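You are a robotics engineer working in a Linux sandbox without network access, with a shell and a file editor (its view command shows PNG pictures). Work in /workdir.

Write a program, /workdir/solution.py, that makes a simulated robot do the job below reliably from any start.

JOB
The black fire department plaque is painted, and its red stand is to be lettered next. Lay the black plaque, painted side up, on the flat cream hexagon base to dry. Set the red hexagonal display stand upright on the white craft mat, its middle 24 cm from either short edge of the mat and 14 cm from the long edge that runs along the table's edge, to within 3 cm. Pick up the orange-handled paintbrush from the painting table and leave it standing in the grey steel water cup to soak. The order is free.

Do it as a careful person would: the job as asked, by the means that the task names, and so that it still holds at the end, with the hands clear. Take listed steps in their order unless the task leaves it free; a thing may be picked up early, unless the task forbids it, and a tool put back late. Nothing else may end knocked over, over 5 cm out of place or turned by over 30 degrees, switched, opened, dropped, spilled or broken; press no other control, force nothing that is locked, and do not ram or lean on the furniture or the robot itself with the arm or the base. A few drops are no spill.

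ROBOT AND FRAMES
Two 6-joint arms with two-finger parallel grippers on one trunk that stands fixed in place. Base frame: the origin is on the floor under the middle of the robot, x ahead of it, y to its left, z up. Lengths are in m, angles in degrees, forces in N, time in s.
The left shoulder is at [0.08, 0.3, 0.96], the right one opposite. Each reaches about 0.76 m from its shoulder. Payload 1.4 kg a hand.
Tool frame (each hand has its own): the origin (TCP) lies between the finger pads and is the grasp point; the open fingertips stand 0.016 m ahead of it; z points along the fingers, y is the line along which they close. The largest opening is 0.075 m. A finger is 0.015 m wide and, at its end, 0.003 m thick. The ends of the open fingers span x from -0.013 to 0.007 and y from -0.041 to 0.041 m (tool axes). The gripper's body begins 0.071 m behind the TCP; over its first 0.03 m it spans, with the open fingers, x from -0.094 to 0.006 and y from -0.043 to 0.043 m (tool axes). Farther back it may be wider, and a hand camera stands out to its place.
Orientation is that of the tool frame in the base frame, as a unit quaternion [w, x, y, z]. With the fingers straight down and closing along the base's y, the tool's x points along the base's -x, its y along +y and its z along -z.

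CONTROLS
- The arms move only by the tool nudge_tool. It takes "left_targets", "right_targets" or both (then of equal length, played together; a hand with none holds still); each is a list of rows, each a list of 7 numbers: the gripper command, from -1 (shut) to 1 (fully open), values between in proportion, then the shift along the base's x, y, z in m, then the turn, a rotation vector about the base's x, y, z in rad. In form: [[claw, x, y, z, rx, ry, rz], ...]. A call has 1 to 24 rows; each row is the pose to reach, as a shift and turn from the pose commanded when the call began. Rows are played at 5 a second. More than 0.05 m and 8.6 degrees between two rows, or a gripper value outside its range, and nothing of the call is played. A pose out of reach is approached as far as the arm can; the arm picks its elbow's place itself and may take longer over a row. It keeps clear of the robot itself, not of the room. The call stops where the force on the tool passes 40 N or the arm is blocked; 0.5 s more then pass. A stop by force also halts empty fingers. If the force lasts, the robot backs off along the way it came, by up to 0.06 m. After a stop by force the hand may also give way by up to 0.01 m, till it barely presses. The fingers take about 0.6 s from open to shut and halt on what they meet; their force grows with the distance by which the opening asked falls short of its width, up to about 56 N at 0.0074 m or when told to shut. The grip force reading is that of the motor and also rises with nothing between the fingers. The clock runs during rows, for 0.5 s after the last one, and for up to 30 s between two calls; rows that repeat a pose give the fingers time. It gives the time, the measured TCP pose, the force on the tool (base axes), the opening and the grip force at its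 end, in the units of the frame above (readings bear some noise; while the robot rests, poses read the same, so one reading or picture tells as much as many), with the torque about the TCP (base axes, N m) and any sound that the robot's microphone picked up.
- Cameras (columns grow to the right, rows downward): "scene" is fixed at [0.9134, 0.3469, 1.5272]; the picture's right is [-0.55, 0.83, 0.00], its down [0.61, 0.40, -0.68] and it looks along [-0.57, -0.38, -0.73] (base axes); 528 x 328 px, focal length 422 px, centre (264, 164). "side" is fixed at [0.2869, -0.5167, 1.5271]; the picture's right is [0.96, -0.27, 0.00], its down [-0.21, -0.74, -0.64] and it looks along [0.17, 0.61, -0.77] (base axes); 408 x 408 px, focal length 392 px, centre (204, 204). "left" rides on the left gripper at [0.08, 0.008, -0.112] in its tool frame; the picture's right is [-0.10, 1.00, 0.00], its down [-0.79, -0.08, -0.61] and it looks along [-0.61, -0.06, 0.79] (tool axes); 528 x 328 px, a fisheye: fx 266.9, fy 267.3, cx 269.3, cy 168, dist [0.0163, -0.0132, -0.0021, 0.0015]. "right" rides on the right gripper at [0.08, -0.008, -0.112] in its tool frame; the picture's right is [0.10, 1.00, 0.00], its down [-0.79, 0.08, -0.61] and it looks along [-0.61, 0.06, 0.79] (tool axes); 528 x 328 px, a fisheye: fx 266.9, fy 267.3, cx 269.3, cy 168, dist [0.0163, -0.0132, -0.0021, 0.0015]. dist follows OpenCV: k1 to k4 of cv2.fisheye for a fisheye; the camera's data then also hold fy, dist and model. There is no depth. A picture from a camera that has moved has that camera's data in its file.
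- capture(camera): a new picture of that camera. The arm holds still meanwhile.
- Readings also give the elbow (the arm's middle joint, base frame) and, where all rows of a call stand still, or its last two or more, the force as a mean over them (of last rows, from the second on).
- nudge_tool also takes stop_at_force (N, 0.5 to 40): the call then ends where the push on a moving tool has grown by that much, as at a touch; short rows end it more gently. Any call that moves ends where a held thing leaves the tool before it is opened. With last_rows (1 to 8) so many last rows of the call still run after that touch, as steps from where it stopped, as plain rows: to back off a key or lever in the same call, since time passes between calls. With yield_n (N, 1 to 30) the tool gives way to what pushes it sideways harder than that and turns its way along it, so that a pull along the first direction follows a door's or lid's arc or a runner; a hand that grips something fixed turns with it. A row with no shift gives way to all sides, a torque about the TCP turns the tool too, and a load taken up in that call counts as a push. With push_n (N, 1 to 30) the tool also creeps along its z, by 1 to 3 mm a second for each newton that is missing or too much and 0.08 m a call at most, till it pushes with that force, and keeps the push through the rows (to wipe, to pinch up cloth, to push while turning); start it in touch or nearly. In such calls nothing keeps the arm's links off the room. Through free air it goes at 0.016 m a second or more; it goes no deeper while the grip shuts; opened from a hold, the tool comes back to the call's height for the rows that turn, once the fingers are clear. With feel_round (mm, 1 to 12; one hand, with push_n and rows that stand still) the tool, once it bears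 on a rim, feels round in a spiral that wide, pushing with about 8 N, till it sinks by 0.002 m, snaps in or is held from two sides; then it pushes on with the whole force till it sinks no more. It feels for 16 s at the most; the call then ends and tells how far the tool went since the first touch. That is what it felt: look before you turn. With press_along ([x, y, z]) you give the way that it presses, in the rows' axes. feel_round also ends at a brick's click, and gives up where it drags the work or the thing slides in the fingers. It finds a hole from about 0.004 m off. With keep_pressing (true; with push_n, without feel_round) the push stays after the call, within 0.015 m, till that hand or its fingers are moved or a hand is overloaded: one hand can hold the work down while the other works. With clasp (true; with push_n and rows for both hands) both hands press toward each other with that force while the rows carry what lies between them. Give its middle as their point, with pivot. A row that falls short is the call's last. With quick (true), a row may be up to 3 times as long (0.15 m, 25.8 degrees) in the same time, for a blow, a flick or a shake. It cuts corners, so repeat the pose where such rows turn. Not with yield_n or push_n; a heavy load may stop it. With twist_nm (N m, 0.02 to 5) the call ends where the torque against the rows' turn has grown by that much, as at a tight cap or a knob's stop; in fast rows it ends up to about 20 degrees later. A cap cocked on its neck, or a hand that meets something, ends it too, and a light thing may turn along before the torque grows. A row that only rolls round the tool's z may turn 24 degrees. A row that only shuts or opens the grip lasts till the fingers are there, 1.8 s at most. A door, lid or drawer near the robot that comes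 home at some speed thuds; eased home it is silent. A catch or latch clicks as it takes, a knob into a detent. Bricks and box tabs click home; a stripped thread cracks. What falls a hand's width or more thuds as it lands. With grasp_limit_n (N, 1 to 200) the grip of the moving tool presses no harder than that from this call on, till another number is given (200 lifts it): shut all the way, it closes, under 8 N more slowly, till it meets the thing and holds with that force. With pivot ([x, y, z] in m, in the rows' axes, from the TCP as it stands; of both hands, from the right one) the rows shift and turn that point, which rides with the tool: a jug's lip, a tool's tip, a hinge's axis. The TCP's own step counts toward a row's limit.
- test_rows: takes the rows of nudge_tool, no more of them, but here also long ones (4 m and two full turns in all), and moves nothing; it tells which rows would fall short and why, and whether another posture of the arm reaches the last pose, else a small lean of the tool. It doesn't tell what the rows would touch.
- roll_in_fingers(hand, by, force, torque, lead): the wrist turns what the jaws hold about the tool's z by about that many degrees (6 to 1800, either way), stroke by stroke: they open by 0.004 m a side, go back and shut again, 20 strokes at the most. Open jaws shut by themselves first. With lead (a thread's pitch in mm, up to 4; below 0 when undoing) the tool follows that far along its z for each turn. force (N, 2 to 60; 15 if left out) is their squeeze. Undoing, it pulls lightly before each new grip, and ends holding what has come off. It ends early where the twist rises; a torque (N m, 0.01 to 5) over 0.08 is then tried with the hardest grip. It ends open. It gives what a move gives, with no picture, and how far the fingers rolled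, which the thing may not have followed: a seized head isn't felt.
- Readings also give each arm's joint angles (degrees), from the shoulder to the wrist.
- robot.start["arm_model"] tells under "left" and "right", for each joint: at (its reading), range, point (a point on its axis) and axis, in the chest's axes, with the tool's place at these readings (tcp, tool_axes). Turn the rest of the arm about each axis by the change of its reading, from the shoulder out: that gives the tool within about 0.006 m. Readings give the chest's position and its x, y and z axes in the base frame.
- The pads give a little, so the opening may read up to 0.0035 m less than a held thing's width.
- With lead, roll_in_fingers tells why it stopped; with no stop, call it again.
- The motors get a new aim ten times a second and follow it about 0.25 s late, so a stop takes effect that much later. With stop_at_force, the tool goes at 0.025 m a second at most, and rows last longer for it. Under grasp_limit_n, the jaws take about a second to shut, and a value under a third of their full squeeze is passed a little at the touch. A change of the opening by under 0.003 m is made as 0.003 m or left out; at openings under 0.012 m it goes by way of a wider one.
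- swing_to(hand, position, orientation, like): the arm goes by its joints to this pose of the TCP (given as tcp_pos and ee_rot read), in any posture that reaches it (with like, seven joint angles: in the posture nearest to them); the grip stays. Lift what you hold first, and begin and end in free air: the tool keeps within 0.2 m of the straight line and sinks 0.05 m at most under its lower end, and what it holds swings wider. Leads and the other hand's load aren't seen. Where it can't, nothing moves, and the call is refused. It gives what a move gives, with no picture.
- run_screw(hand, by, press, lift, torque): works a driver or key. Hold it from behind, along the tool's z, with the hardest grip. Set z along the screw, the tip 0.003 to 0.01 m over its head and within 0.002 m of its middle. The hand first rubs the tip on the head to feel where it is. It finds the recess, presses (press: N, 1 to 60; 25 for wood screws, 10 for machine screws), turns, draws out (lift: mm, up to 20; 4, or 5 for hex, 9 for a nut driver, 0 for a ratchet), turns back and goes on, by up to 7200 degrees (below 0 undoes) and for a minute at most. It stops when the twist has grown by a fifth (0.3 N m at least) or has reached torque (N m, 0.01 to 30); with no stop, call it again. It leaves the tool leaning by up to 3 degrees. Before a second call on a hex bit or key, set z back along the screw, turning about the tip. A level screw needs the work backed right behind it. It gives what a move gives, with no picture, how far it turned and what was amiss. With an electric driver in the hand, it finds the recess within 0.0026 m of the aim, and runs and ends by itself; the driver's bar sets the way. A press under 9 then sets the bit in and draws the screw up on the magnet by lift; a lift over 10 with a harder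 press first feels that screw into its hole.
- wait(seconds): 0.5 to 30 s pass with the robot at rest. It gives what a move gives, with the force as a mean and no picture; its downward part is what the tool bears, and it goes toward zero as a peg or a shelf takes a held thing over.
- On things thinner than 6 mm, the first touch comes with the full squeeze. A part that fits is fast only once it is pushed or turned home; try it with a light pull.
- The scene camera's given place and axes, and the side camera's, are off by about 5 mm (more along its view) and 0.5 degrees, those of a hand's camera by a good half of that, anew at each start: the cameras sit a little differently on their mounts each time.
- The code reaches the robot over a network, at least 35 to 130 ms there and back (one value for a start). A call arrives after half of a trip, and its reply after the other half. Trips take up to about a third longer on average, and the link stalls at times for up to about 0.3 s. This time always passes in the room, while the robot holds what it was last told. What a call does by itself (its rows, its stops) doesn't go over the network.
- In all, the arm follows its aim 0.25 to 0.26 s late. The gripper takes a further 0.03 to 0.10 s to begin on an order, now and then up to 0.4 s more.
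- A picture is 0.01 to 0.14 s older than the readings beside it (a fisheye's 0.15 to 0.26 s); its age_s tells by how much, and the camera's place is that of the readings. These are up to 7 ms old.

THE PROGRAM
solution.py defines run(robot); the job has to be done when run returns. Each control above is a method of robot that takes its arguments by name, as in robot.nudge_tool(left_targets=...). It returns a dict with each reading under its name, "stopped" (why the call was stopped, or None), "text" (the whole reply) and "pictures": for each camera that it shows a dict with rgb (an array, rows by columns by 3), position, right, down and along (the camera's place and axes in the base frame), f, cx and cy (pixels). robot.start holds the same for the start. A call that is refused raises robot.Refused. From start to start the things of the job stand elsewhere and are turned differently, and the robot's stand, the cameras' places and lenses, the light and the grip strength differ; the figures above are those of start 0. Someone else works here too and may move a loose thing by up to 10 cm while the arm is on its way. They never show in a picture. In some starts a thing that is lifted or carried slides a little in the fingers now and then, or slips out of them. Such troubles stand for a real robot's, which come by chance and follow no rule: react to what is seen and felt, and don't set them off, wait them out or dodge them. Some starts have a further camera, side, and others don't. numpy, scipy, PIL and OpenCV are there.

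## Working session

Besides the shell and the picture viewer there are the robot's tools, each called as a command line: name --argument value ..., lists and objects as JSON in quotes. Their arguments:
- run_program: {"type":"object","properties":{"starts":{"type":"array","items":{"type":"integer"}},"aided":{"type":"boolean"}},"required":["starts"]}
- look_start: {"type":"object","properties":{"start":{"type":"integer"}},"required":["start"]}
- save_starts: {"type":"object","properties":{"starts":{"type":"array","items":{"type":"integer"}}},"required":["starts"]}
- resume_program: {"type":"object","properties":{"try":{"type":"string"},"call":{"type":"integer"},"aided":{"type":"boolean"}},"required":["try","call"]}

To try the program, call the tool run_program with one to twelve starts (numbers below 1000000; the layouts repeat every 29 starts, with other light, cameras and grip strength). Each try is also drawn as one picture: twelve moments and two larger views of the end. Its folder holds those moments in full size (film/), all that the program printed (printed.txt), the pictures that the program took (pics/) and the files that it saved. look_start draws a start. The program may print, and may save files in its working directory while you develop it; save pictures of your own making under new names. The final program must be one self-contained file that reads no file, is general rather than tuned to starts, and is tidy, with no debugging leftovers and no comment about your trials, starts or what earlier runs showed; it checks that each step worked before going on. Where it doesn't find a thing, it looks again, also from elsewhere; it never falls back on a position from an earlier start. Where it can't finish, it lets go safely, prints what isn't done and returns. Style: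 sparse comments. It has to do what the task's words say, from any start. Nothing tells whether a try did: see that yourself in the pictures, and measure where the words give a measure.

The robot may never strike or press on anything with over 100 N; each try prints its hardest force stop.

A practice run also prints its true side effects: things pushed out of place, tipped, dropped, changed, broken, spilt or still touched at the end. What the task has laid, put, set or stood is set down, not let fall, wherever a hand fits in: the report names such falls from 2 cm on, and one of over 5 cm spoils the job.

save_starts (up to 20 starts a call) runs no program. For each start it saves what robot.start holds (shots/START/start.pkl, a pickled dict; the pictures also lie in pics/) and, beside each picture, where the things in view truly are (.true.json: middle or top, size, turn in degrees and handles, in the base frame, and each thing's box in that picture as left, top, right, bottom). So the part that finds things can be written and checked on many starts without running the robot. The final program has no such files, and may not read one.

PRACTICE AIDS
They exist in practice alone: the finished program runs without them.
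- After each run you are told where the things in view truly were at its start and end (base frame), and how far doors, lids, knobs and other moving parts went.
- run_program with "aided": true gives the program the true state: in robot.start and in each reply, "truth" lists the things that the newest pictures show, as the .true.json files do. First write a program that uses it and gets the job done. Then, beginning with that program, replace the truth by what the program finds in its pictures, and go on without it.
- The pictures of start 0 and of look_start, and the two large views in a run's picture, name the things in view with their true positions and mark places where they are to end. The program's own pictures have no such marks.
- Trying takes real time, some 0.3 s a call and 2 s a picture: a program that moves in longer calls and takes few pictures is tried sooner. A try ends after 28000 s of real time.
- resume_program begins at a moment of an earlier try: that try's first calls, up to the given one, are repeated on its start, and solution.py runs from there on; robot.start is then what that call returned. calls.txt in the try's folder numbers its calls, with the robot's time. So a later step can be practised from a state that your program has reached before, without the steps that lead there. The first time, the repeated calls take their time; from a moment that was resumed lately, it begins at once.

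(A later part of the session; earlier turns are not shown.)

run_program --starts '[110,111,112,113,114,115,116,117,118,119]'

```text
start 110: the program ran to its end; ended at 240 s after 188 calls; force stops 0; side effects: none; picture: runs/022_start110/film.png
truly, at the start (base frame, m): black plaque middle [0.426, 0.098, 0.764], turned -142.0 degrees; bare hexagon base middle [0.523, 0.127, 0.769], turned -45.0 degrees; red display stand middle [0.43, 0.258, 0.799], turned -36.0 degrees; craft mat top [0.375, 0.092, 0.762], turned -45.0 degrees; round brush middle [0.513, 0.005, 0.766], turned 100.0 degrees; steel water cup middle [0.687, -0.18, 0.805], turned -119.0 degrees; monkey bust middle [0.462, 0.379, 0.806], turned -45.0 degrees; crumpled paper towel middle [0.318, 0.326, 0.772], its own corners [[0.335, 0.304, 0.77], [0.342, 0.338, 0.769], [0.3, 0.346, 0.764], [0.295, 0.316, 0.769]], 57% lying open; used paper towel middle [0.364, 0.39, 0.772], its own corners [[0.397, 0.382, 0.767], [0.369, 0.421, 0.773], [0.339, 0.408, 0.763], [0.353, 0.362, 0.766]], 71% lying open; black bottle cap middle [0.427, 0.395, 0.766], turned -45.0 degrees; bottle cap middle [0.551, 0.316, 0.831], turned -129.0 degrees; explorer figure middle [0.519, 0.361, 0.791], turned -45.0 degrees; thinner bottle middle [0.551, 0.316, 0.794], turned -129.0 degrees; tape scrap middle [0.495, -0.202, 0.762], its own corners [[0.483, -0.219, 0.76], [0.516, -0.196, 0.762], [0.507, -0.184, 0.762], [0.474, -0.207, 0.76]], 100% lying open; paint palette middle [0.28, 0.209, 0.767], turned -24.0 degrees; nozzle cap middle [0.58, 0.238, 0.891], turned -100.0 degrees
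truly, at the end (base frame, m): black plaque middle [0.523, 0.128, 0.778], turned -165.0 degrees; bare hexagon base middle [0.524, 0.127, 0.769], turned -45.0 degrees; red display stand middle [0.375, 0.086, 0.799], turned -65.0 degrees; craft mat top [0.375, 0.092, 0.762], turned -45.0 degrees; round brush middle [0.708, -0.182, 0.836], turned 167.0 degrees; steel water cup middle [0.687, -0.18, 0.805], turned -119.0 degrees; crumpled paper towel middle [0.318, 0.326, 0.772], its own corners [[0.335, 0.304, 0.77], [0.342, 0.338, 0.769], [0.3, 0.346, 0.764], [0.295, 0.316, 0.769]], 57% lying open; paint palette middle [0.28, 0.209, 0.767], turned -24.0 degrees; used paper towel middle [0.364, 0.39, 0.772], its own corners [[0.397, 0.382, 0.767], [0.369, 0.421, 0.773], [0.339, 0.408, 0.763], [0.353, 0.362, 0.766]], 71% lying open; monkey bust middle [0.462, 0.379, 0.806], turned -45.0 degrees; black bottle cap middle [0.427, 0.395, 0.766], turned -45.0 degrees; rescue worker figure middle [0.431, 0.454, 0.792], turned -45.0 degrees; bottle cap middle [0.551, 0.316, 0.831], turned -129.0 degrees; nozzle cap middle [0.58, 0.238, 0.891], turned -100.0 degrees; tape scrap middle [0.495, -0.202, 0.762], its own corners [[0.483, -0.219, 0.76], [0.516, -0.196, 0.762], [0.507, -0.184, 0.762], [0.474, -0.207, 0.76]], 100% lying open; explorer figure middle [0.519, 0.361, 0.791], turned -45.0 degrees

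start 111: the program ran to its end; ended at 217 s after 159 calls; force stops 0; side effects: none; picture: runs/022_start111/film.png
truly, at the start (base frame, m): black plaque middle [0.376, 0.031, 0.764], turned 86.0 degrees; bare hexagon base middle [0.494, 0.156, 0.769], turned -51.0 degrees; red display stand middle [0.43, 0.258, 0.799], turned -36.0 degrees; craft mat top [0.375, 0.092, 0.762], turned -45.0 degrees; round brush middle [0.441, -0.049, 0.766], turned 39.0 degrees; steel water cup middle [0.568, -0.23, 0.805], turned 35.0 degrees; monkey bust middle [0.462, 0.379, 0.806], turned -45.0 degrees; crumpled paper towel middle [0.318, 0.326, 0.772], its own corners [[0.335, 0.304, 0.77], [0.342, 0.338, 0.769], [0.3, 0.346, 0.764], [0.295, 0.316, 0.769]], 57% lying open; used paper towel middle [0.364, 0.39, 0.772], its own corners [[0.397, 0.382, 0.767], [0.369, 0.421, 0.773], [0.339, 0.408, 0.763], [0.353, 0.362, 0.766]], 71% lying open; black bottle cap middle [0.427, 0.395, 0.766], turned -45.0 degrees; bottle cap middle [0.551, 0.316, 0.831], turned -129.0 degrees; explorer figure middle [0.519, 0.361, 0.791], turned -45.0 degrees; thinner bottle middle [0.551, 0.316, 0.794], turned -129.0 degrees; tape scrap middle [0.495, -0.202, 0.762], its own corners [[0.483, -0.219, 0.76], [0.516, -0.196, 0.762], [0.507, -0.184, 0.762], [0.474, -0.207, 0.76]], 100% lying open; paint palette middle [0.28, 0.209, 0.767], turned -24.0 degrees; rescue worker figure middle [0.431, 0.454, 0.792], turned -45.0 degrees
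truly, at the end (base frame, m): black plaque middle [0.495, 0.156, 0.778], turned 16.0 degrees; bare hexagon base middle [0.494, 0.156, 0.769], turned -51.0 degrees; red display stand middle [0.377, 0.09, 0.799], turned -64.0 degrees; craft mat top [0.375, 0.092, 0.762], turned -45.0 degrees; round brush middle [0.573, -0.25, 0.836], turned 107.0 degrees; steel water cup middle [0.568, -0.23, 0.805], turned 35.0 degrees; crumpled paper towel middle [0.318, 0.326, 0.772], its own corners [[0.335, 0.304, 0.77], [0.342, 0.338, 0.769], [0.3, 0.346, 0.764], [0.295, 0.316, 0.769]], 57% lying open; paint palette middle [0.28, 0.209, 0.767], turned -24.0 degrees; used paper towel middle [0.364, 0.39, 0.772], its own corners [[0.397, 0.382, 0.767], [0.369, 0.421, 0.773], [0.339, 0.408, 0.763], [0.353, 0.362, 0.766]], 71% lying open; monkey bust middle [0.462, 0.379, 0.806], turned -45.0 degrees; black bottle cap middle [0.427, 0.395, 0.766], turned -45.0 degrees; rescue worker figure middle [0.431, 0.454, 0.792], turned -45.0 degrees; bottle cap middle [0.551, 0.316, 0.831], turned -129.0 degrees; nozzle cap middle [0.58, 0.238, 0.891], turned -100.0 degrees; tape scrap middle [0.495, -0.202, 0.762], its own corners [[0.483, -0.219, 0.76], [0.516, -0.196, 0.762], [0.507, -0.184, 0.762], [0.474, -0.207, 0.76]], 100% lying open; explorer figure middle [0.519, 0.361, 0.791], turned -45.0 degrees

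start 112: the program ran to its end; ended at 244 s after 185 calls; force stops 0; side effects: none; picture: runs/022_start112/film.png
truly, at the start (base frame, m): black plaque middle [0.445, 0.071, 0.764], turned -148.0 degrees; bare hexagon base middle [0.583, 0.13, 0.769], turned -88.0 degrees; red display stand middle [0.501, 0.258, 0.799], turned -36.0 degrees; craft mat top [0.445, 0.092, 0.762], turned -45.0 degrees; round brush middle [0.583, -0.021, 0.766], turned -140.0 degrees; steel water cup middle [0.698, -0.268, 0.805], turned 159.0 degrees; crumpled paper towel middle [0.389, 0.326, 0.772], its own corners [[0.406, 0.304, 0.77], [0.412, 0.338, 0.769], [0.371, 0.346, 0.764], [0.365, 0.316, 0.769]], 57% lying open; used paper towel middle [0.435, 0.39, 0.772], its own corners [[0.468, 0.382, 0.767], [0.439, 0.421, 0.773], [0.41, 0.408, 0.763], [0.424, 0.362, 0.766]], 71% lying open; paint palette middle [0.35, 0.209, 0.767], turned -24.0 degrees; monkey bust middle [0.533, 0.379, 0.806], turned -45.0 degrees; black bottle cap middle [0.498, 0.395, 0.766], turned -45.0 degrees; rescue worker figure middle [0.502, 0.454, 0.792], turned -45.0 degrees; explorer figure middle [0.59, 0.361, 0.791], turned -45.0 degrees; bottle cap middle [0.622, 0.316, 0.831], turned -129.0 degrees; tape scrap middle [0.566, -0.202, 0.762], its own corners [[0.553, -0.219, 0.76], [0.587, -0.196, 0.762], [0.578, -0.184, 0.762], [0.545, -0.207, 0.76]], 100% lying open; thinner bottle middle [0.622, 0.316, 0.794], turned -129.0 degrees
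truly, at the end (base frame, m): black plaque middle [0.582, 0.131, 0.778], turned -75.0 degrees; bare hexagon base middle [0.583, 0.129, 0.769], turned -88.0 degrees; red display stand middle [0.445, 0.088, 0.799], turned -57.0 degrees; craft mat top [0.445, 0.092, 0.762], turned -45.0 degrees; round brush middle [0.713, -0.254, 0.836], turned -132.0 degrees; steel water cup middle [0.698, -0.268, 0.805], turned 159.0 degrees; crumpled paper towel middle [0.389, 0.326, 0.772], its own corners [[0.406, 0.304, 0.77], [0.412, 0.338, 0.769], [0.371, 0.346, 0.764], [0.365, 0.316, 0.769]], 57% lying open; paint palette middle [0.35, 0.209, 0.767], turned -24.0 degrees; used paper towel middle [0.435, 0.39, 0.772], its own corners [[0.468, 0.382, 0.767], [0.439, 0.421, 0.773], [0.41, 0.408, 0.763], [0.424, 0.362, 0.766]], 71% lying open; monkey bust middle [0.533, 0.379, 0.806], turned -45.0 degrees; black bottle cap middle [0.498, 0.395, 0.766], turned -45.0 degrees; rescue worker figure middle [0.502, 0.454, 0.792], turned -45.0 degrees; bottle cap middle [0.622, 0.316, 0.831], turned -129.0 degrees; tape scrap middle [0.566, -0.202, 0.762], its own corners [[0.553, -0.219, 0.76], [0.587, -0.196, 0.762], [0.578, -0.184, 0.762], [0.545, -0.207, 0.76]], 100% lying open; explorer figure middle [0.59, 0.361, 0.791], turned -45.0 degrees; nozzle cap middle [0.651, 0.238, 0.891], turned -100.0 degrees

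start 113: the program ran to its end; ended at 255 s after 186 calls; force stops 0; side effects: none; picture: runs/022_start113/film.png
truly, at the start (base frame, m): black plaque middle [0.447, 0.041, 0.764], turned -14.0 degrees; bare hexagon base middle [0.551, 0.104, 0.769], turned 145.0 degrees; red display stand middle [0.43, 0.258, 0.799], turned -36.0 degrees; craft mat top [0.375, 0.092, 0.762], turned -45.0 degrees; round brush middle [0.482, -0.05, 0.766], turned -128.0 degrees; steel water cup middle [0.66, -0.205, 0.805], turned 131.0 degrees; monkey bust middle [0.462, 0.379, 0.806], turned -45.0 degrees; crumpled paper towel middle [0.318, 0.326, 0.772], its own corners [[0.335, 0.304, 0.77], [0.342, 0.338, 0.769], [0.3, 0.346, 0.764], [0.295, 0.316, 0.769]], 57% lying open; used paper towel middle [0.364, 0.39, 0.772], its own corners [[0.397, 0.382, 0.767], [0.369, 0.421, 0.773], [0.339, 0.408, 0.763], [0.353, 0.362, 0.766]], 71% lying open; black bottle cap middle [0.427, 0.395, 0.766], turned -45.0 degrees; bottle cap middle [0.551, 0.316, 0.831], turned -129.0 degrees; explorer figure middle [0.519, 0.361, 0.791], turned -45.0 degrees; thinner bottle middle [0.551, 0.316, 0.794], turned -129.0 degrees; tape scrap middle [0.495, -0.202, 0.762], its own corners [[0.483, -0.219, 0.76], [0.516, -0.196, 0.762], [0.507, -0.184, 0.762], [0.474, -0.207, 0.76]], 100% lying open; paint palette middle [0.28, 0.209, 0.767], turned -24.0 degrees; rescue worker figure middle [0.431, 0.454, 0.792], turned -45.0 degrees
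truly, at the end (base frame, m): black plaque middle [0.553, 0.109, 0.778], turned 123.0 degrees; bare hexagon base middle [0.55, 0.108, 0.769], turned 144.0 degrees; red display stand middle [0.377, 0.089, 0.799], turned -64.0 degrees; craft mat top [0.375, 0.092, 0.762], turned -45.0 degrees; round brush middle [0.669, -0.186, 0.837], turned -104.0 degrees; steel water cup middle [0.66, -0.205, 0.805], turned 131.0 degrees; crumpled paper towel middle [0.318, 0.326, 0.772], its own corners [[0.335, 0.304, 0.77], [0.342, 0.338, 0.769], [0.3, 0.346, 0.764], [0.295, 0.316, 0.769]], 57% lying open; paint palette middle [0.28, 0.209, 0.767], turned -24.0 degrees; used paper towel middle [0.364, 0.39, 0.772], its own corners [[0.397, 0.382, 0.767], [0.369, 0.421, 0.773], [0.339, 0.408, 0.763], [0.353, 0.362, 0.766]], 71% lying open; monkey bust middle [0.462, 0.379, 0.806], turned -45.0 degrees; black bottle cap middle [0.427, 0.395, 0.766], turned -45.0 degrees; rescue worker figure middle [0.431, 0.454, 0.792], turned -45.0 degrees; bottle cap middle [0.551, 0.316, 0.831], turned -129.0 degrees; nozzle cap middle [0.58, 0.238, 0.891], turned -100.0 degrees; explorer figure middle [0.519, 0.361, 0.791], turned -45.0 degrees; tape scrap middle [0.495, -0.202, 0.762], its own corners [[0.483, -0.219, 0.76], [0.516, -0.196, 0.762], [0.507, -0.184, 0.762], [0.474, -0.207, 0.76]], 100% lying open

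start 114: the program ran to its end; ended at 229 s after 179 calls; force stops 0; side effects: none; picture: runs/022_start114/film.png
truly, at the start (base frame, m): black plaque middle [0.383, 0.18, 0.764], turned -1.0 degrees; bare hexagon base middle [0.496, 0.215, 0.769], turned 99.0 degrees; red display stand middle [0.43, 0.329, 0.799], turned -36.0 degrees; craft mat top [0.375, 0.163, 0.762], turned -45.0 degrees; round brush middle [0.431, 0.019, 0.766], turned 55.0 degrees; steel water cup middle [0.633, -0.165, 0.805], turned 81.0 degrees; crumpled paper towel middle [0.318, 0.397, 0.772], its own corners [[0.335, 0.375, 0.77], [0.342, 0.408, 0.769], [0.3, 0.417, 0.764], [0.295, 0.387, 0.769]], 57% lying open; paint palette middle [0.28, 0.28, 0.767], turned -24.0 degrees; nozzle cap middle [0.58, 0.309, 0.891], turned -100.0 degrees; bottle cap middle [0.551, 0.387, 0.831], turned -129.0 degrees; monkey bust middle [0.462, 0.45, 0.806], turned -45.0 degrees; bottle cap middle [0.576, 0.268, 0.824], turned -133.0 degrees; water squeeze bottle middle [0.58, 0.309, 0.819], turned -100.0 degrees; used paper towel middle [0.364, 0.461, 0.772], its own corners [[0.397, 0.453, 0.767], [0.369, 0.492, 0.773], [0.339, 0.479, 0.763], [0.353, 0.433, 0.766]], 71% lying open; thinner bottle middle [0.551, 0.387, 0.794], turned -129.0 degrees; black bottle cap middle [0.427, 0.466, 0.766], turned -45.0 degrees
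truly, at the end (base frame, m): black plaque middle [0.496, 0.215, 0.778], turned 14.0 degrees; bare hexagon base middle [0.496, 0.215, 0.769], turned 99.0 degrees; red display stand middle [0.374, 0.162, 0.799], turned -76.0 degrees; craft mat top [0.375, 0.163, 0.762], turned -45.0 degrees; round brush middle [0.611, -0.16, 0.836], turned 2.0 degrees; steel water cup middle [0.633, -0.165, 0.805], turned 80.0 degrees; paint palette middle [0.28, 0.28, 0.767], turned -24.0 degrees; crumpled paper towel middle [0.318, 0.397, 0.772], its own corners [[0.335, 0.375, 0.77], [0.342, 0.408, 0.769], [0.3, 0.417, 0.764], [0.295, 0.387, 0.769]], 57% lying open; used paper towel middle [0.364, 0.461, 0.772], its own corners [[0.397, 0.453, 0.767], [0.369, 0.492, 0.773], [0.339, 0.479, 0.763], [0.353, 0.433, 0.766]], 71% lying open; monkey bust middle [0.462, 0.45, 0.806], turned -45.0 degrees; black bottle cap middle [0.427, 0.466, 0.766], turned -45.0 degrees; nozzle cap middle [0.58, 0.309, 0.891], turned -100.0 degrees; bottle cap middle [0.551, 0.387, 0.831], turned -129.0 degrees; bottle cap middle [0.576, 0.268, 0.824], turned -133.0 degrees; rescue worker figure middle [0.431, 0.525, 0.792], turned -45.0 degrees; thinner bottle middle [0.551, 0.387, 0.794], turned -129.0 degrees
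Trouble: stopped in row 7 (left hand): the held thing left the tool; the commanded pose is now the measured one

start 115: the program ran to its end; ended at 242 s after 183 calls; force stops 0; side effects: none; picture: runs/022_start115/film.png
truly, at the start (base frame, m): black plaque middle [0.432, -0.093, 0.764], turned 176.0 degrees; bare hexagon base middle [0.578, 0.085, 0.769], turned 51.0 degrees; red display stand middle [0.472, 0.211, 0.799], turned -54.0 degrees; craft mat top [0.445, 0.021, 0.762], turned -45.0 degrees; round brush middle [0.555, -0.078, 0.766], turned -137.0 degrees; steel water cup middle [0.618, -0.216, 0.805], turned -127.0 degrees; crumpled paper towel middle [0.389, 0.255, 0.772], its own corners [[0.406, 0.234, 0.77], [0.412, 0.267, 0.769], [0.371, 0.276, 0.764], [0.365, 0.246, 0.769]], 57% lying open; used paper towel middle [0.435, 0.32, 0.772], its own corners [[0.468, 0.311, 0.767], [0.439, 0.35, 0.773], [0.41, 0.337, 0.763], [0.424, 0.291, 0.766]], 71% lying open; monkey bust middle [0.533, 0.308, 0.806], turned -45.0 degrees; black bottle cap middle [0.498, 0.325, 0.766], turned -45.0 degrees; rescue worker figure middle [0.502, 0.384, 0.792], turned -45.0 degrees; paint palette middle [0.35, 0.138, 0.767], turned -24.0 degrees; tape scrap middle [0.566, -0.272, 0.762], its own corners [[0.553, -0.29, 0.76], [0.587, -0.267, 0.762], [0.578, -0.255, 0.762], [0.545, -0.278, 0.76]], 100% lying open; explorer figure middle [0.59, 0.29, 0.791], turned -45.0 degrees; bottle cap middle [0.614, 0.363, 0.827], turned -75.0 degrees; bottle cap middle [0.622, 0.245, 0.831], turned -129.0 degrees
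truly, at the end (base frame, m): black plaque middle [0.578, 0.088, 0.778], turned -75.0 degrees; bare hexagon base middle [0.577, 0.09, 0.769], turned 50.0 degrees; red display stand middle [0.447, 0.017, 0.799], turned -87.0 degrees; craft mat top [0.445, 0.021, 0.762], turned -45.0 degrees; round brush middle [0.63, -0.199, 0.836], turned -135.0 degrees; steel water cup middle [0.618, -0.216, 0.805], turned -127.0 degrees; crumpled paper towel middle [0.389, 0.255, 0.772], its own corners [[0.406, 0.234, 0.77], [0.412, 0.267, 0.769], [0.371, 0.276, 0.764], [0.365, 0.246, 0.769]], 57% lying open; used paper towel middle [0.435, 0.32, 0.772], its own corners [[0.468, 0.311, 0.767], [0.439, 0.35, 0.773], [0.41, 0.337, 0.763], [0.424, 0.291, 0.766]], 71% lying open; paint palette middle [0.35, 0.138, 0.767], turned -24.0 degrees; black bottle cap middle [0.498, 0.325, 0.766], turned -45.0 degrees; monkey bust middle [0.533, 0.308, 0.806], turned -45.0 degrees; rescue worker figure middle [0.502, 0.384, 0.792], turned -45.0 degrees; tape scrap middle [0.566, -0.272, 0.762], its own corners [[0.553, -0.29, 0.76], [0.587, -0.267, 0.762], [0.578, -0.255, 0.762], [0.545, -0.278, 0.76]], 100% lying open; explorer figure middle [0.59, 0.29, 0.791], turned -45.0 degrees; bottle cap middle [0.614, 0.363, 0.827], turned -75.0 degrees; bottle cap middle [0.622, 0.245, 0.831], turned -129.0 degrees

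start 116: the program ran to its end; ended at 210 s after 160 calls; force stops 0; side effects: none; picture: runs/022_start116/film.png
truly, at the start (base frame, m): black plaque middle [0.379, 0.163, 0.764], turned -155.0 degrees; bare hexagon base middle [0.523, 0.198, 0.769], turned -45.0 degrees; red display stand middle [0.43, 0.329, 0.799], turned -36.0 degrees; craft mat top [0.375, 0.163, 0.762], turned -45.0 degrees; round brush middle [0.502, 0.072, 0.766], turned 51.0 degrees; steel water cup middle [0.657, -0.101, 0.805], turned -142.0 degrees; crumpled paper towel middle [0.318, 0.397, 0.772], its own corners [[0.335, 0.375, 0.77], [0.342, 0.408, 0.769], [0.3, 0.417, 0.764], [0.295, 0.387, 0.769]], 57% lying open; paint palette middle [0.28, 0.28, 0.767], turned -24.0 degrees; nozzle cap middle [0.58, 0.309, 0.891], turned -100.0 degrees; bottle cap middle [0.551, 0.387, 0.831], turned -129.0 degrees; monkey bust middle [0.462, 0.45, 0.806], turned -45.0 degrees; bottle cap middle [0.576, 0.268, 0.824], turned -133.0 degrees; used paper towel middle [0.364, 0.461, 0.772], its own corners [[0.397, 0.453, 0.767], [0.369, 0.492, 0.773], [0.339, 0.479, 0.763], [0.353, 0.433, 0.766]], 71% lying open; water squeeze bottle middle [0.58, 0.309, 0.819], turned -100.0 degrees; thinner bottle middle [0.551, 0.387, 0.794], turned -129.0 degrees; black bottle cap middle [0.427, 0.466, 0.766], turned -45.0 degrees
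truly, at the end (base frame, m): black plaque middle [0.526, 0.2, 0.778], turned -165.0 degrees; bare hexagon base middle [0.528, 0.199, 0.769], turned -45.0 degrees; red display stand middle [0.38, 0.159, 0.799], turned -56.0 degrees; craft mat top [0.375, 0.163, 0.762], turned -45.0 degrees; round brush middle [0.634, -0.102, 0.836], turned 16.0 degrees; steel water cup middle [0.657, -0.101, 0.805], turned -142.0 degrees; paint palette middle [0.28, 0.28, 0.767], turned -24.0 degrees; crumpled paper towel middle [0.318, 0.397, 0.772], its own corners [[0.335, 0.375, 0.77], [0.342, 0.408, 0.769], [0.3, 0.417, 0.764], [0.295, 0.387, 0.769]], 57% lying open; used paper towel middle [0.364, 0.461, 0.772], its own corners [[0.397, 0.453, 0.767], [0.369, 0.492, 0.773], [0.339, 0.479, 0.763], [0.353, 0.433, 0.766]], 71% lying open; monkey bust middle [0.462, 0.45, 0.806], turned -45.0 degrees; black bottle cap middle [0.427, 0.466, 0.766], turned -45.0 degrees; nozzle cap middle [0.58, 0.309, 0.891], turned -100.0 degrees; bottle cap middle [0.551, 0.387, 0.831], turned -129.0 degrees; bottle cap middle [0.576, 0.268, 0.824], turned -133.0 degrees; rescue worker figure middle [0.431, 0.525, 0.792], turned -45.0 degrees; thinner bottle middle [0.551, 0.387, 0.794], turned -129.0 degrees

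start 117: the program ran to its end; ended at 202 s after 157 calls; force stops 0; side effects: none; picture: runs/022_start117/film.png
truly, at the start (base frame, m): black plaque middle [0.392, 0.151, 0.764], turned 119.0 degrees; bare hexagon base middle [0.61, 0.07, 0.769], turned -90.0 degrees; red display stand middle [0.634, 0.252, 0.799], turned -98.0 degrees; craft mat top [0.48, 0.15, 0.762], turned -90.0 degrees; round brush middle [0.51, -0.011, 0.766], turned 14.0 degrees; steel water cup middle [0.45, -0.256, 0.805], turned 36.0 degrees; paint palette middle [0.496, 0.3, 0.767], turned -69.0 degrees; tape scrap middle [0.357, -0.143, 0.762], its own corners [[0.336, -0.146, 0.76], [0.376, -0.154, 0.762], [0.379, -0.139, 0.762], [0.339, -0.132, 0.76]], 100% lying open; pot lid middle [0.517, -0.145, 0.82], turned 180.0 degrees; gesso pot middle [0.517, -0.145, 0.791], turned 180.0 degrees; crumpled paper towel middle [0.605, 0.355, 0.772], its own corners [[0.602, 0.328, 0.77], [0.63, 0.347, 0.769], [0.607, 0.383, 0.764], [0.582, 0.365, 0.769]], 57% lying open; rinse cup middle [0.54, -0.09, 0.786], turned 60.0 degrees; used paper towel middle [0.683, 0.369, 0.772], its own corners [[0.701, 0.339, 0.767], [0.708, 0.387, 0.773], [0.678, 0.399, 0.763], [0.656, 0.356, 0.766]], 71% lying open; bottle cap middle [0.686, -0.132, 0.868], turned 180.0 degrees; brush cleaner bottle middle [0.686, -0.132, 0.816], turned 180.0 degrees; black bottle cap middle [0.731, 0.328, 0.766], turned -90.0 degrees
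truly, at the end (base frame, m): black plaque middle [0.614, 0.073, 0.778], turned 97.0 degrees; bare hexagon base middle [0.61, 0.072, 0.769], turned -90.0 degrees; red display stand middle [0.478, 0.149, 0.799], turned -131.0 degrees; craft mat top [0.48, 0.15, 0.762], turned -90.0 degrees; round brush middle [0.444, -0.276, 0.836], turned 63.0 degrees; steel water cup middle [0.45, -0.256, 0.805], turned 36.0 degrees; tape scrap middle [0.357, -0.143, 0.762], its own corners [[0.336, -0.146, 0.76], [0.376, -0.154, 0.762], [0.379, -0.139, 0.762], [0.339, -0.132, 0.76]], 100% lying open; paint palette middle [0.496, 0.3, 0.767], turned -69.0 degrees; pot lid middle [0.517, -0.145, 0.82], turned 180.0 degrees; gesso pot middle [0.517, -0.145, 0.791], turned 180.0 degrees; crumpled paper towel middle [0.605, 0.355, 0.772], its own corners [[0.602, 0.328, 0.77], [0.63, 0.347, 0.769], [0.607, 0.383, 0.764], [0.582, 0.365, 0.769]], 57% lying open; rinse cup middle [0.54, -0.09, 0.786], turned 60.0 degrees

start 118: the program ran to its end; ended at 231 s after 172 calls; force stops 0; side effects: none; picture: runs/022_start118/film.png
truly, at the start (base frame, m): black plaque middle [0.428, 0.039, 0.764], turned 108.0 degrees; bare hexagon base middle [0.533, 0.102, 0.769], turned -136.0 degrees; red display stand middle [0.447, 0.242, 0.799], turned -43.0 degrees; craft mat top [0.41, 0.057, 0.762], turned -45.0 degrees; round brush middle [0.478, -0.061, 0.766], turned 29.0 degrees; steel water cup middle [0.648, -0.275, 0.805], turned -71.0 degrees; crumpled paper towel middle [0.354, 0.291, 0.772], its own corners [[0.37, 0.269, 0.77], [0.377, 0.302, 0.769], [0.335, 0.311, 0.764], [0.33, 0.281, 0.769]], 57% lying open; used paper towel middle [0.399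, 0.355, 0.772], its own corners [[0.432, 0.347, 0.767], [0.404, 0.386, 0.773], [0.374, 0.373, 0.763], [0.389, 0.327, 0.766]], 71% lying open; monkey bust middle [0.498, 0.343, 0.806], turned -45.0 degrees; black bottle cap middle [0.462, 0.36, 0.766], turned -45.0 degrees; rescue worker figure middle [0.467, 0.419, 0.792], turned -45.0 degrees; tape scrap middle [0.53, -0.237, 0.762], its own corners [[0.518, -0.255, 0.76], [0.551, -0.232, 0.762], [0.543, -0.22, 0.762], [0.51, -0.242, 0.76]], 100% lying open; paint palette middle [0.315, 0.174, 0.767], turned -24.0 degrees; explorer figure middle [0.555, 0.326, 0.791], turned -45.0 degrees; bottle cap middle [0.587, 0.281, 0.831], turned -129.0 degrees; bottle cap middle [0.579, 0.398, 0.827], turned -75.0 degrees
truly, at the end (base frame, m): black plaque middle [0.53, 0.105, 0.778], turned 114.0 degrees; bare hexagon base middle [0.532, 0.103, 0.769], turned -136.0 degrees; red display stand middle [0.412, 0.053, 0.799], turned -78.0 degrees; craft mat top [0.41, 0.057, 0.762], turned -45.0 degrees; round brush middle [0.634, -0.259, 0.836], turned -36.0 degrees; steel water cup middle [0.648, -0.275, 0.805], turned -71.0 degrees; crumpled paper towel middle [0.354, 0.291, 0.772], its own corners [[0.37, 0.269, 0.77], [0.377, 0.302, 0.769], [0.335, 0.311, 0.764], [0.33, 0.281, 0.769]], 57% lying open; used paper towel middle [0.399, 0.355, 0.772], its own corners [[0.432, 0.347, 0.767], [0.404, 0.386, 0.773], [0.374, 0.373, 0.763], [0.389, 0.327, 0.766]], 71% lying open; paint palette middle [0.315, 0.174, 0.767], turned -24.0 degrees; monkey bust middle [0.498, 0.343, 0.806], turned -45.0 degrees; black bottle cap middle [0.462, 0.36, 0.766], turned -45.0 degrees; rescue worker figure middle [0.467, 0.419, 0.792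], turned -45.0 degrees; bottle cap middle [0.587, 0.281, 0.831], turned -129.0 degrees; tape scrap middle [0.53, -0.237, 0.762], its own corners [[0.518, -0.255, 0.76], [0.551, -0.232, 0.762], [0.543, -0.22, 0.762], [0.51, -0.242, 0.76]], 100% lying open; explorer figure middle [0.555, 0.326, 0.791], turned -45.0 degrees; bottle cap middle [0.579, 0.398, 0.827], turned -75.0 degrees
Trouble: the plaque is not where it was

start 119: the program ran to its end; ended at 251 s after 190 calls; force stops 0; side effects: none; picture: runs/022_start119/film.png
truly, at the start (base frame, m): black plaque middle [0.343, 0.078, 0.764], turned -116.0 degrees; bare hexagon base middle [0.494, 0.22, 0.769], turned -101.0 degrees; red display stand middle [0.407, 0.346, 0.799], turned -36.0 degrees; craft mat top [0.375, 0.163, 0.762], turned -45.0 degrees; round brush middle [0.526, 0.064, 0.766], turned -142.0 degrees; steel water cup middle [0.619, -0.228, 0.805], turned 140.0 degrees; paint palette middle [0.28, 0.28, 0.767], turned -24.0 degrees; crumpled paper towel middle [0.318, 0.397, 0.772], its own corners [[0.335, 0.375, 0.77], [0.342, 0.408, 0.769], [0.3, 0.417, 0.764], [0.295, 0.387, 0.769]], 57% lying open; nozzle cap middle [0.58, 0.309, 0.891], turned -100.0 degrees; bottle cap middle [0.551, 0.387, 0.831], turned -129.0 degrees; monkey bust middle [0.462, 0.45, 0.806], turned -45.0 degrees; bottle cap middle [0.576, 0.268, 0.824], turned -133.0 degrees; water squeeze bottle middle [0.58, 0.309, 0.819], turned -100.0 degrees; used paper towel middle [0.364, 0.461, 0.772], its own corners [[0.397, 0.453, 0.767], [0.369, 0.492, 0.773], [0.339, 0.479, 0.763], [0.353, 0.433, 0.766]], 71% lying open; thinner bottle middle [0.551, 0.387, 0.794], turned -129.0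 degrees; yellow paint bottle middle [0.576, 0.268, 0.79], turned -133.0 degrees
truly, at the end (base frame, m): black plaque middle [0.496, 0.22, 0.778], turned -153.0 degrees; bare hexagon base middle [0.494, 0.22, 0.769], turned -100.0 degrees; red display stand middle [0.378, 0.16, 0.799], turned -66.0 degrees; craft mat top [0.375, 0.163, 0.762], turned -45.0 degrees; round brush middle [0.623, -0.206, 0.836], turned -94.0 degrees; steel water cup middle [0.619, -0.228, 0.805], turned 139.0 degrees; paint palette middle [0.28, 0.28, 0.767], turned -24.0 degrees; crumpled paper towel middle [0.318, 0.397, 0.772], its own corners [[0.335, 0.375, 0.77], [0.342, 0.408, 0.769], [0.3, 0.417, 0.764], [0.295, 0.387, 0.769]], 57% lying open; used paper towel middle [0.364, 0.461, 0.772], its own corners [[0.397, 0.453, 0.767], [0.369, 0.492, 0.773], [0.339, 0.479, 0.763], [0.353, 0.433, 0.766]], 71% lying open; monkey bust middle [0.462, 0.45, 0.806], turned -45.0 degrees; black bottle cap middle [0.427, 0.466, 0.766], turned -45.0 degrees; nozzle cap middle [0.58, 0.309, 0.891], turned -100.0 degrees; bottle cap middle [0.551, 0.387, 0.831], turned -129.0 degrees; bottle cap middle [0.576, 0.268, 0.824], turned -133.0 degrees; rescue worker figure middle [0.431, 0.525, 0.792], turned -45.0 degrees; explorer figure middle [0.519, 0.432, 0.791], turned -45.0 degrees
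```

```bash
cd /workdir && python3 - <<'E'
from PIL import Image
import glob
fs=['runs/021_start101/pics/%s.png'%n for n in ['185_left','189_left','194_left','207_left']]
ims=[Image.open(f).convert('RGB') for f in fs]
w,h=ims[0].size
M=Image.new('RGB',(2*w,2*h))
for i,im in enumerate(ims): M.paste(im,((i%2)*w,(i//2)*h))
M.save('/tmp/m101.png')
E
ls runs/021_start101/pics | grep png | tr '\n' ' '
```

```text
000_left.png 000_right.png 000_scene.png 000_side.png 003_scene.png 004_side.png 006_left.png 009_left.png 011_left.png 014_left.png 018_right.png 020_right.png 022_right.png 025_right.png 027_scene.png 028_side.png 031_left.png 032_scene.png 033_side.png 035_left.png 036_scene.png 037_side.png 040_left.png 042_left.png 046_left.png 047_scene.png 048_side.png 050_left.png 051_scene.png 052_side.png 054_left.png 057_left.png 065_left.png 070_left.png 073_right.png 074_scene.png 075_side.png 091_left.png 092_scene.png 093_side.png 095_left.png 096_scene.png 097_side.png 101_right.png 102_scene.png 103_side.png 107_left.png 109_left.png 116_left.png 135_right.png 137_right.png 145_right.png 152_left.png 153_scene.png 154_side.png 164_left.png 165_scene.png 166_side.png 174_right.png 175_scene.png 176_side.png 179_left.png 180_scene.png 181_side.png 183_left.png 185_left.png 189_left.png 194_left.png 207_left.png 208_scene.png 209_side.png 211_left.png 212_scene.png 213_side.png 216_right.png 217_scene.png 218_side.png 220_right.png 221_scene.png 222_side.png 
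```

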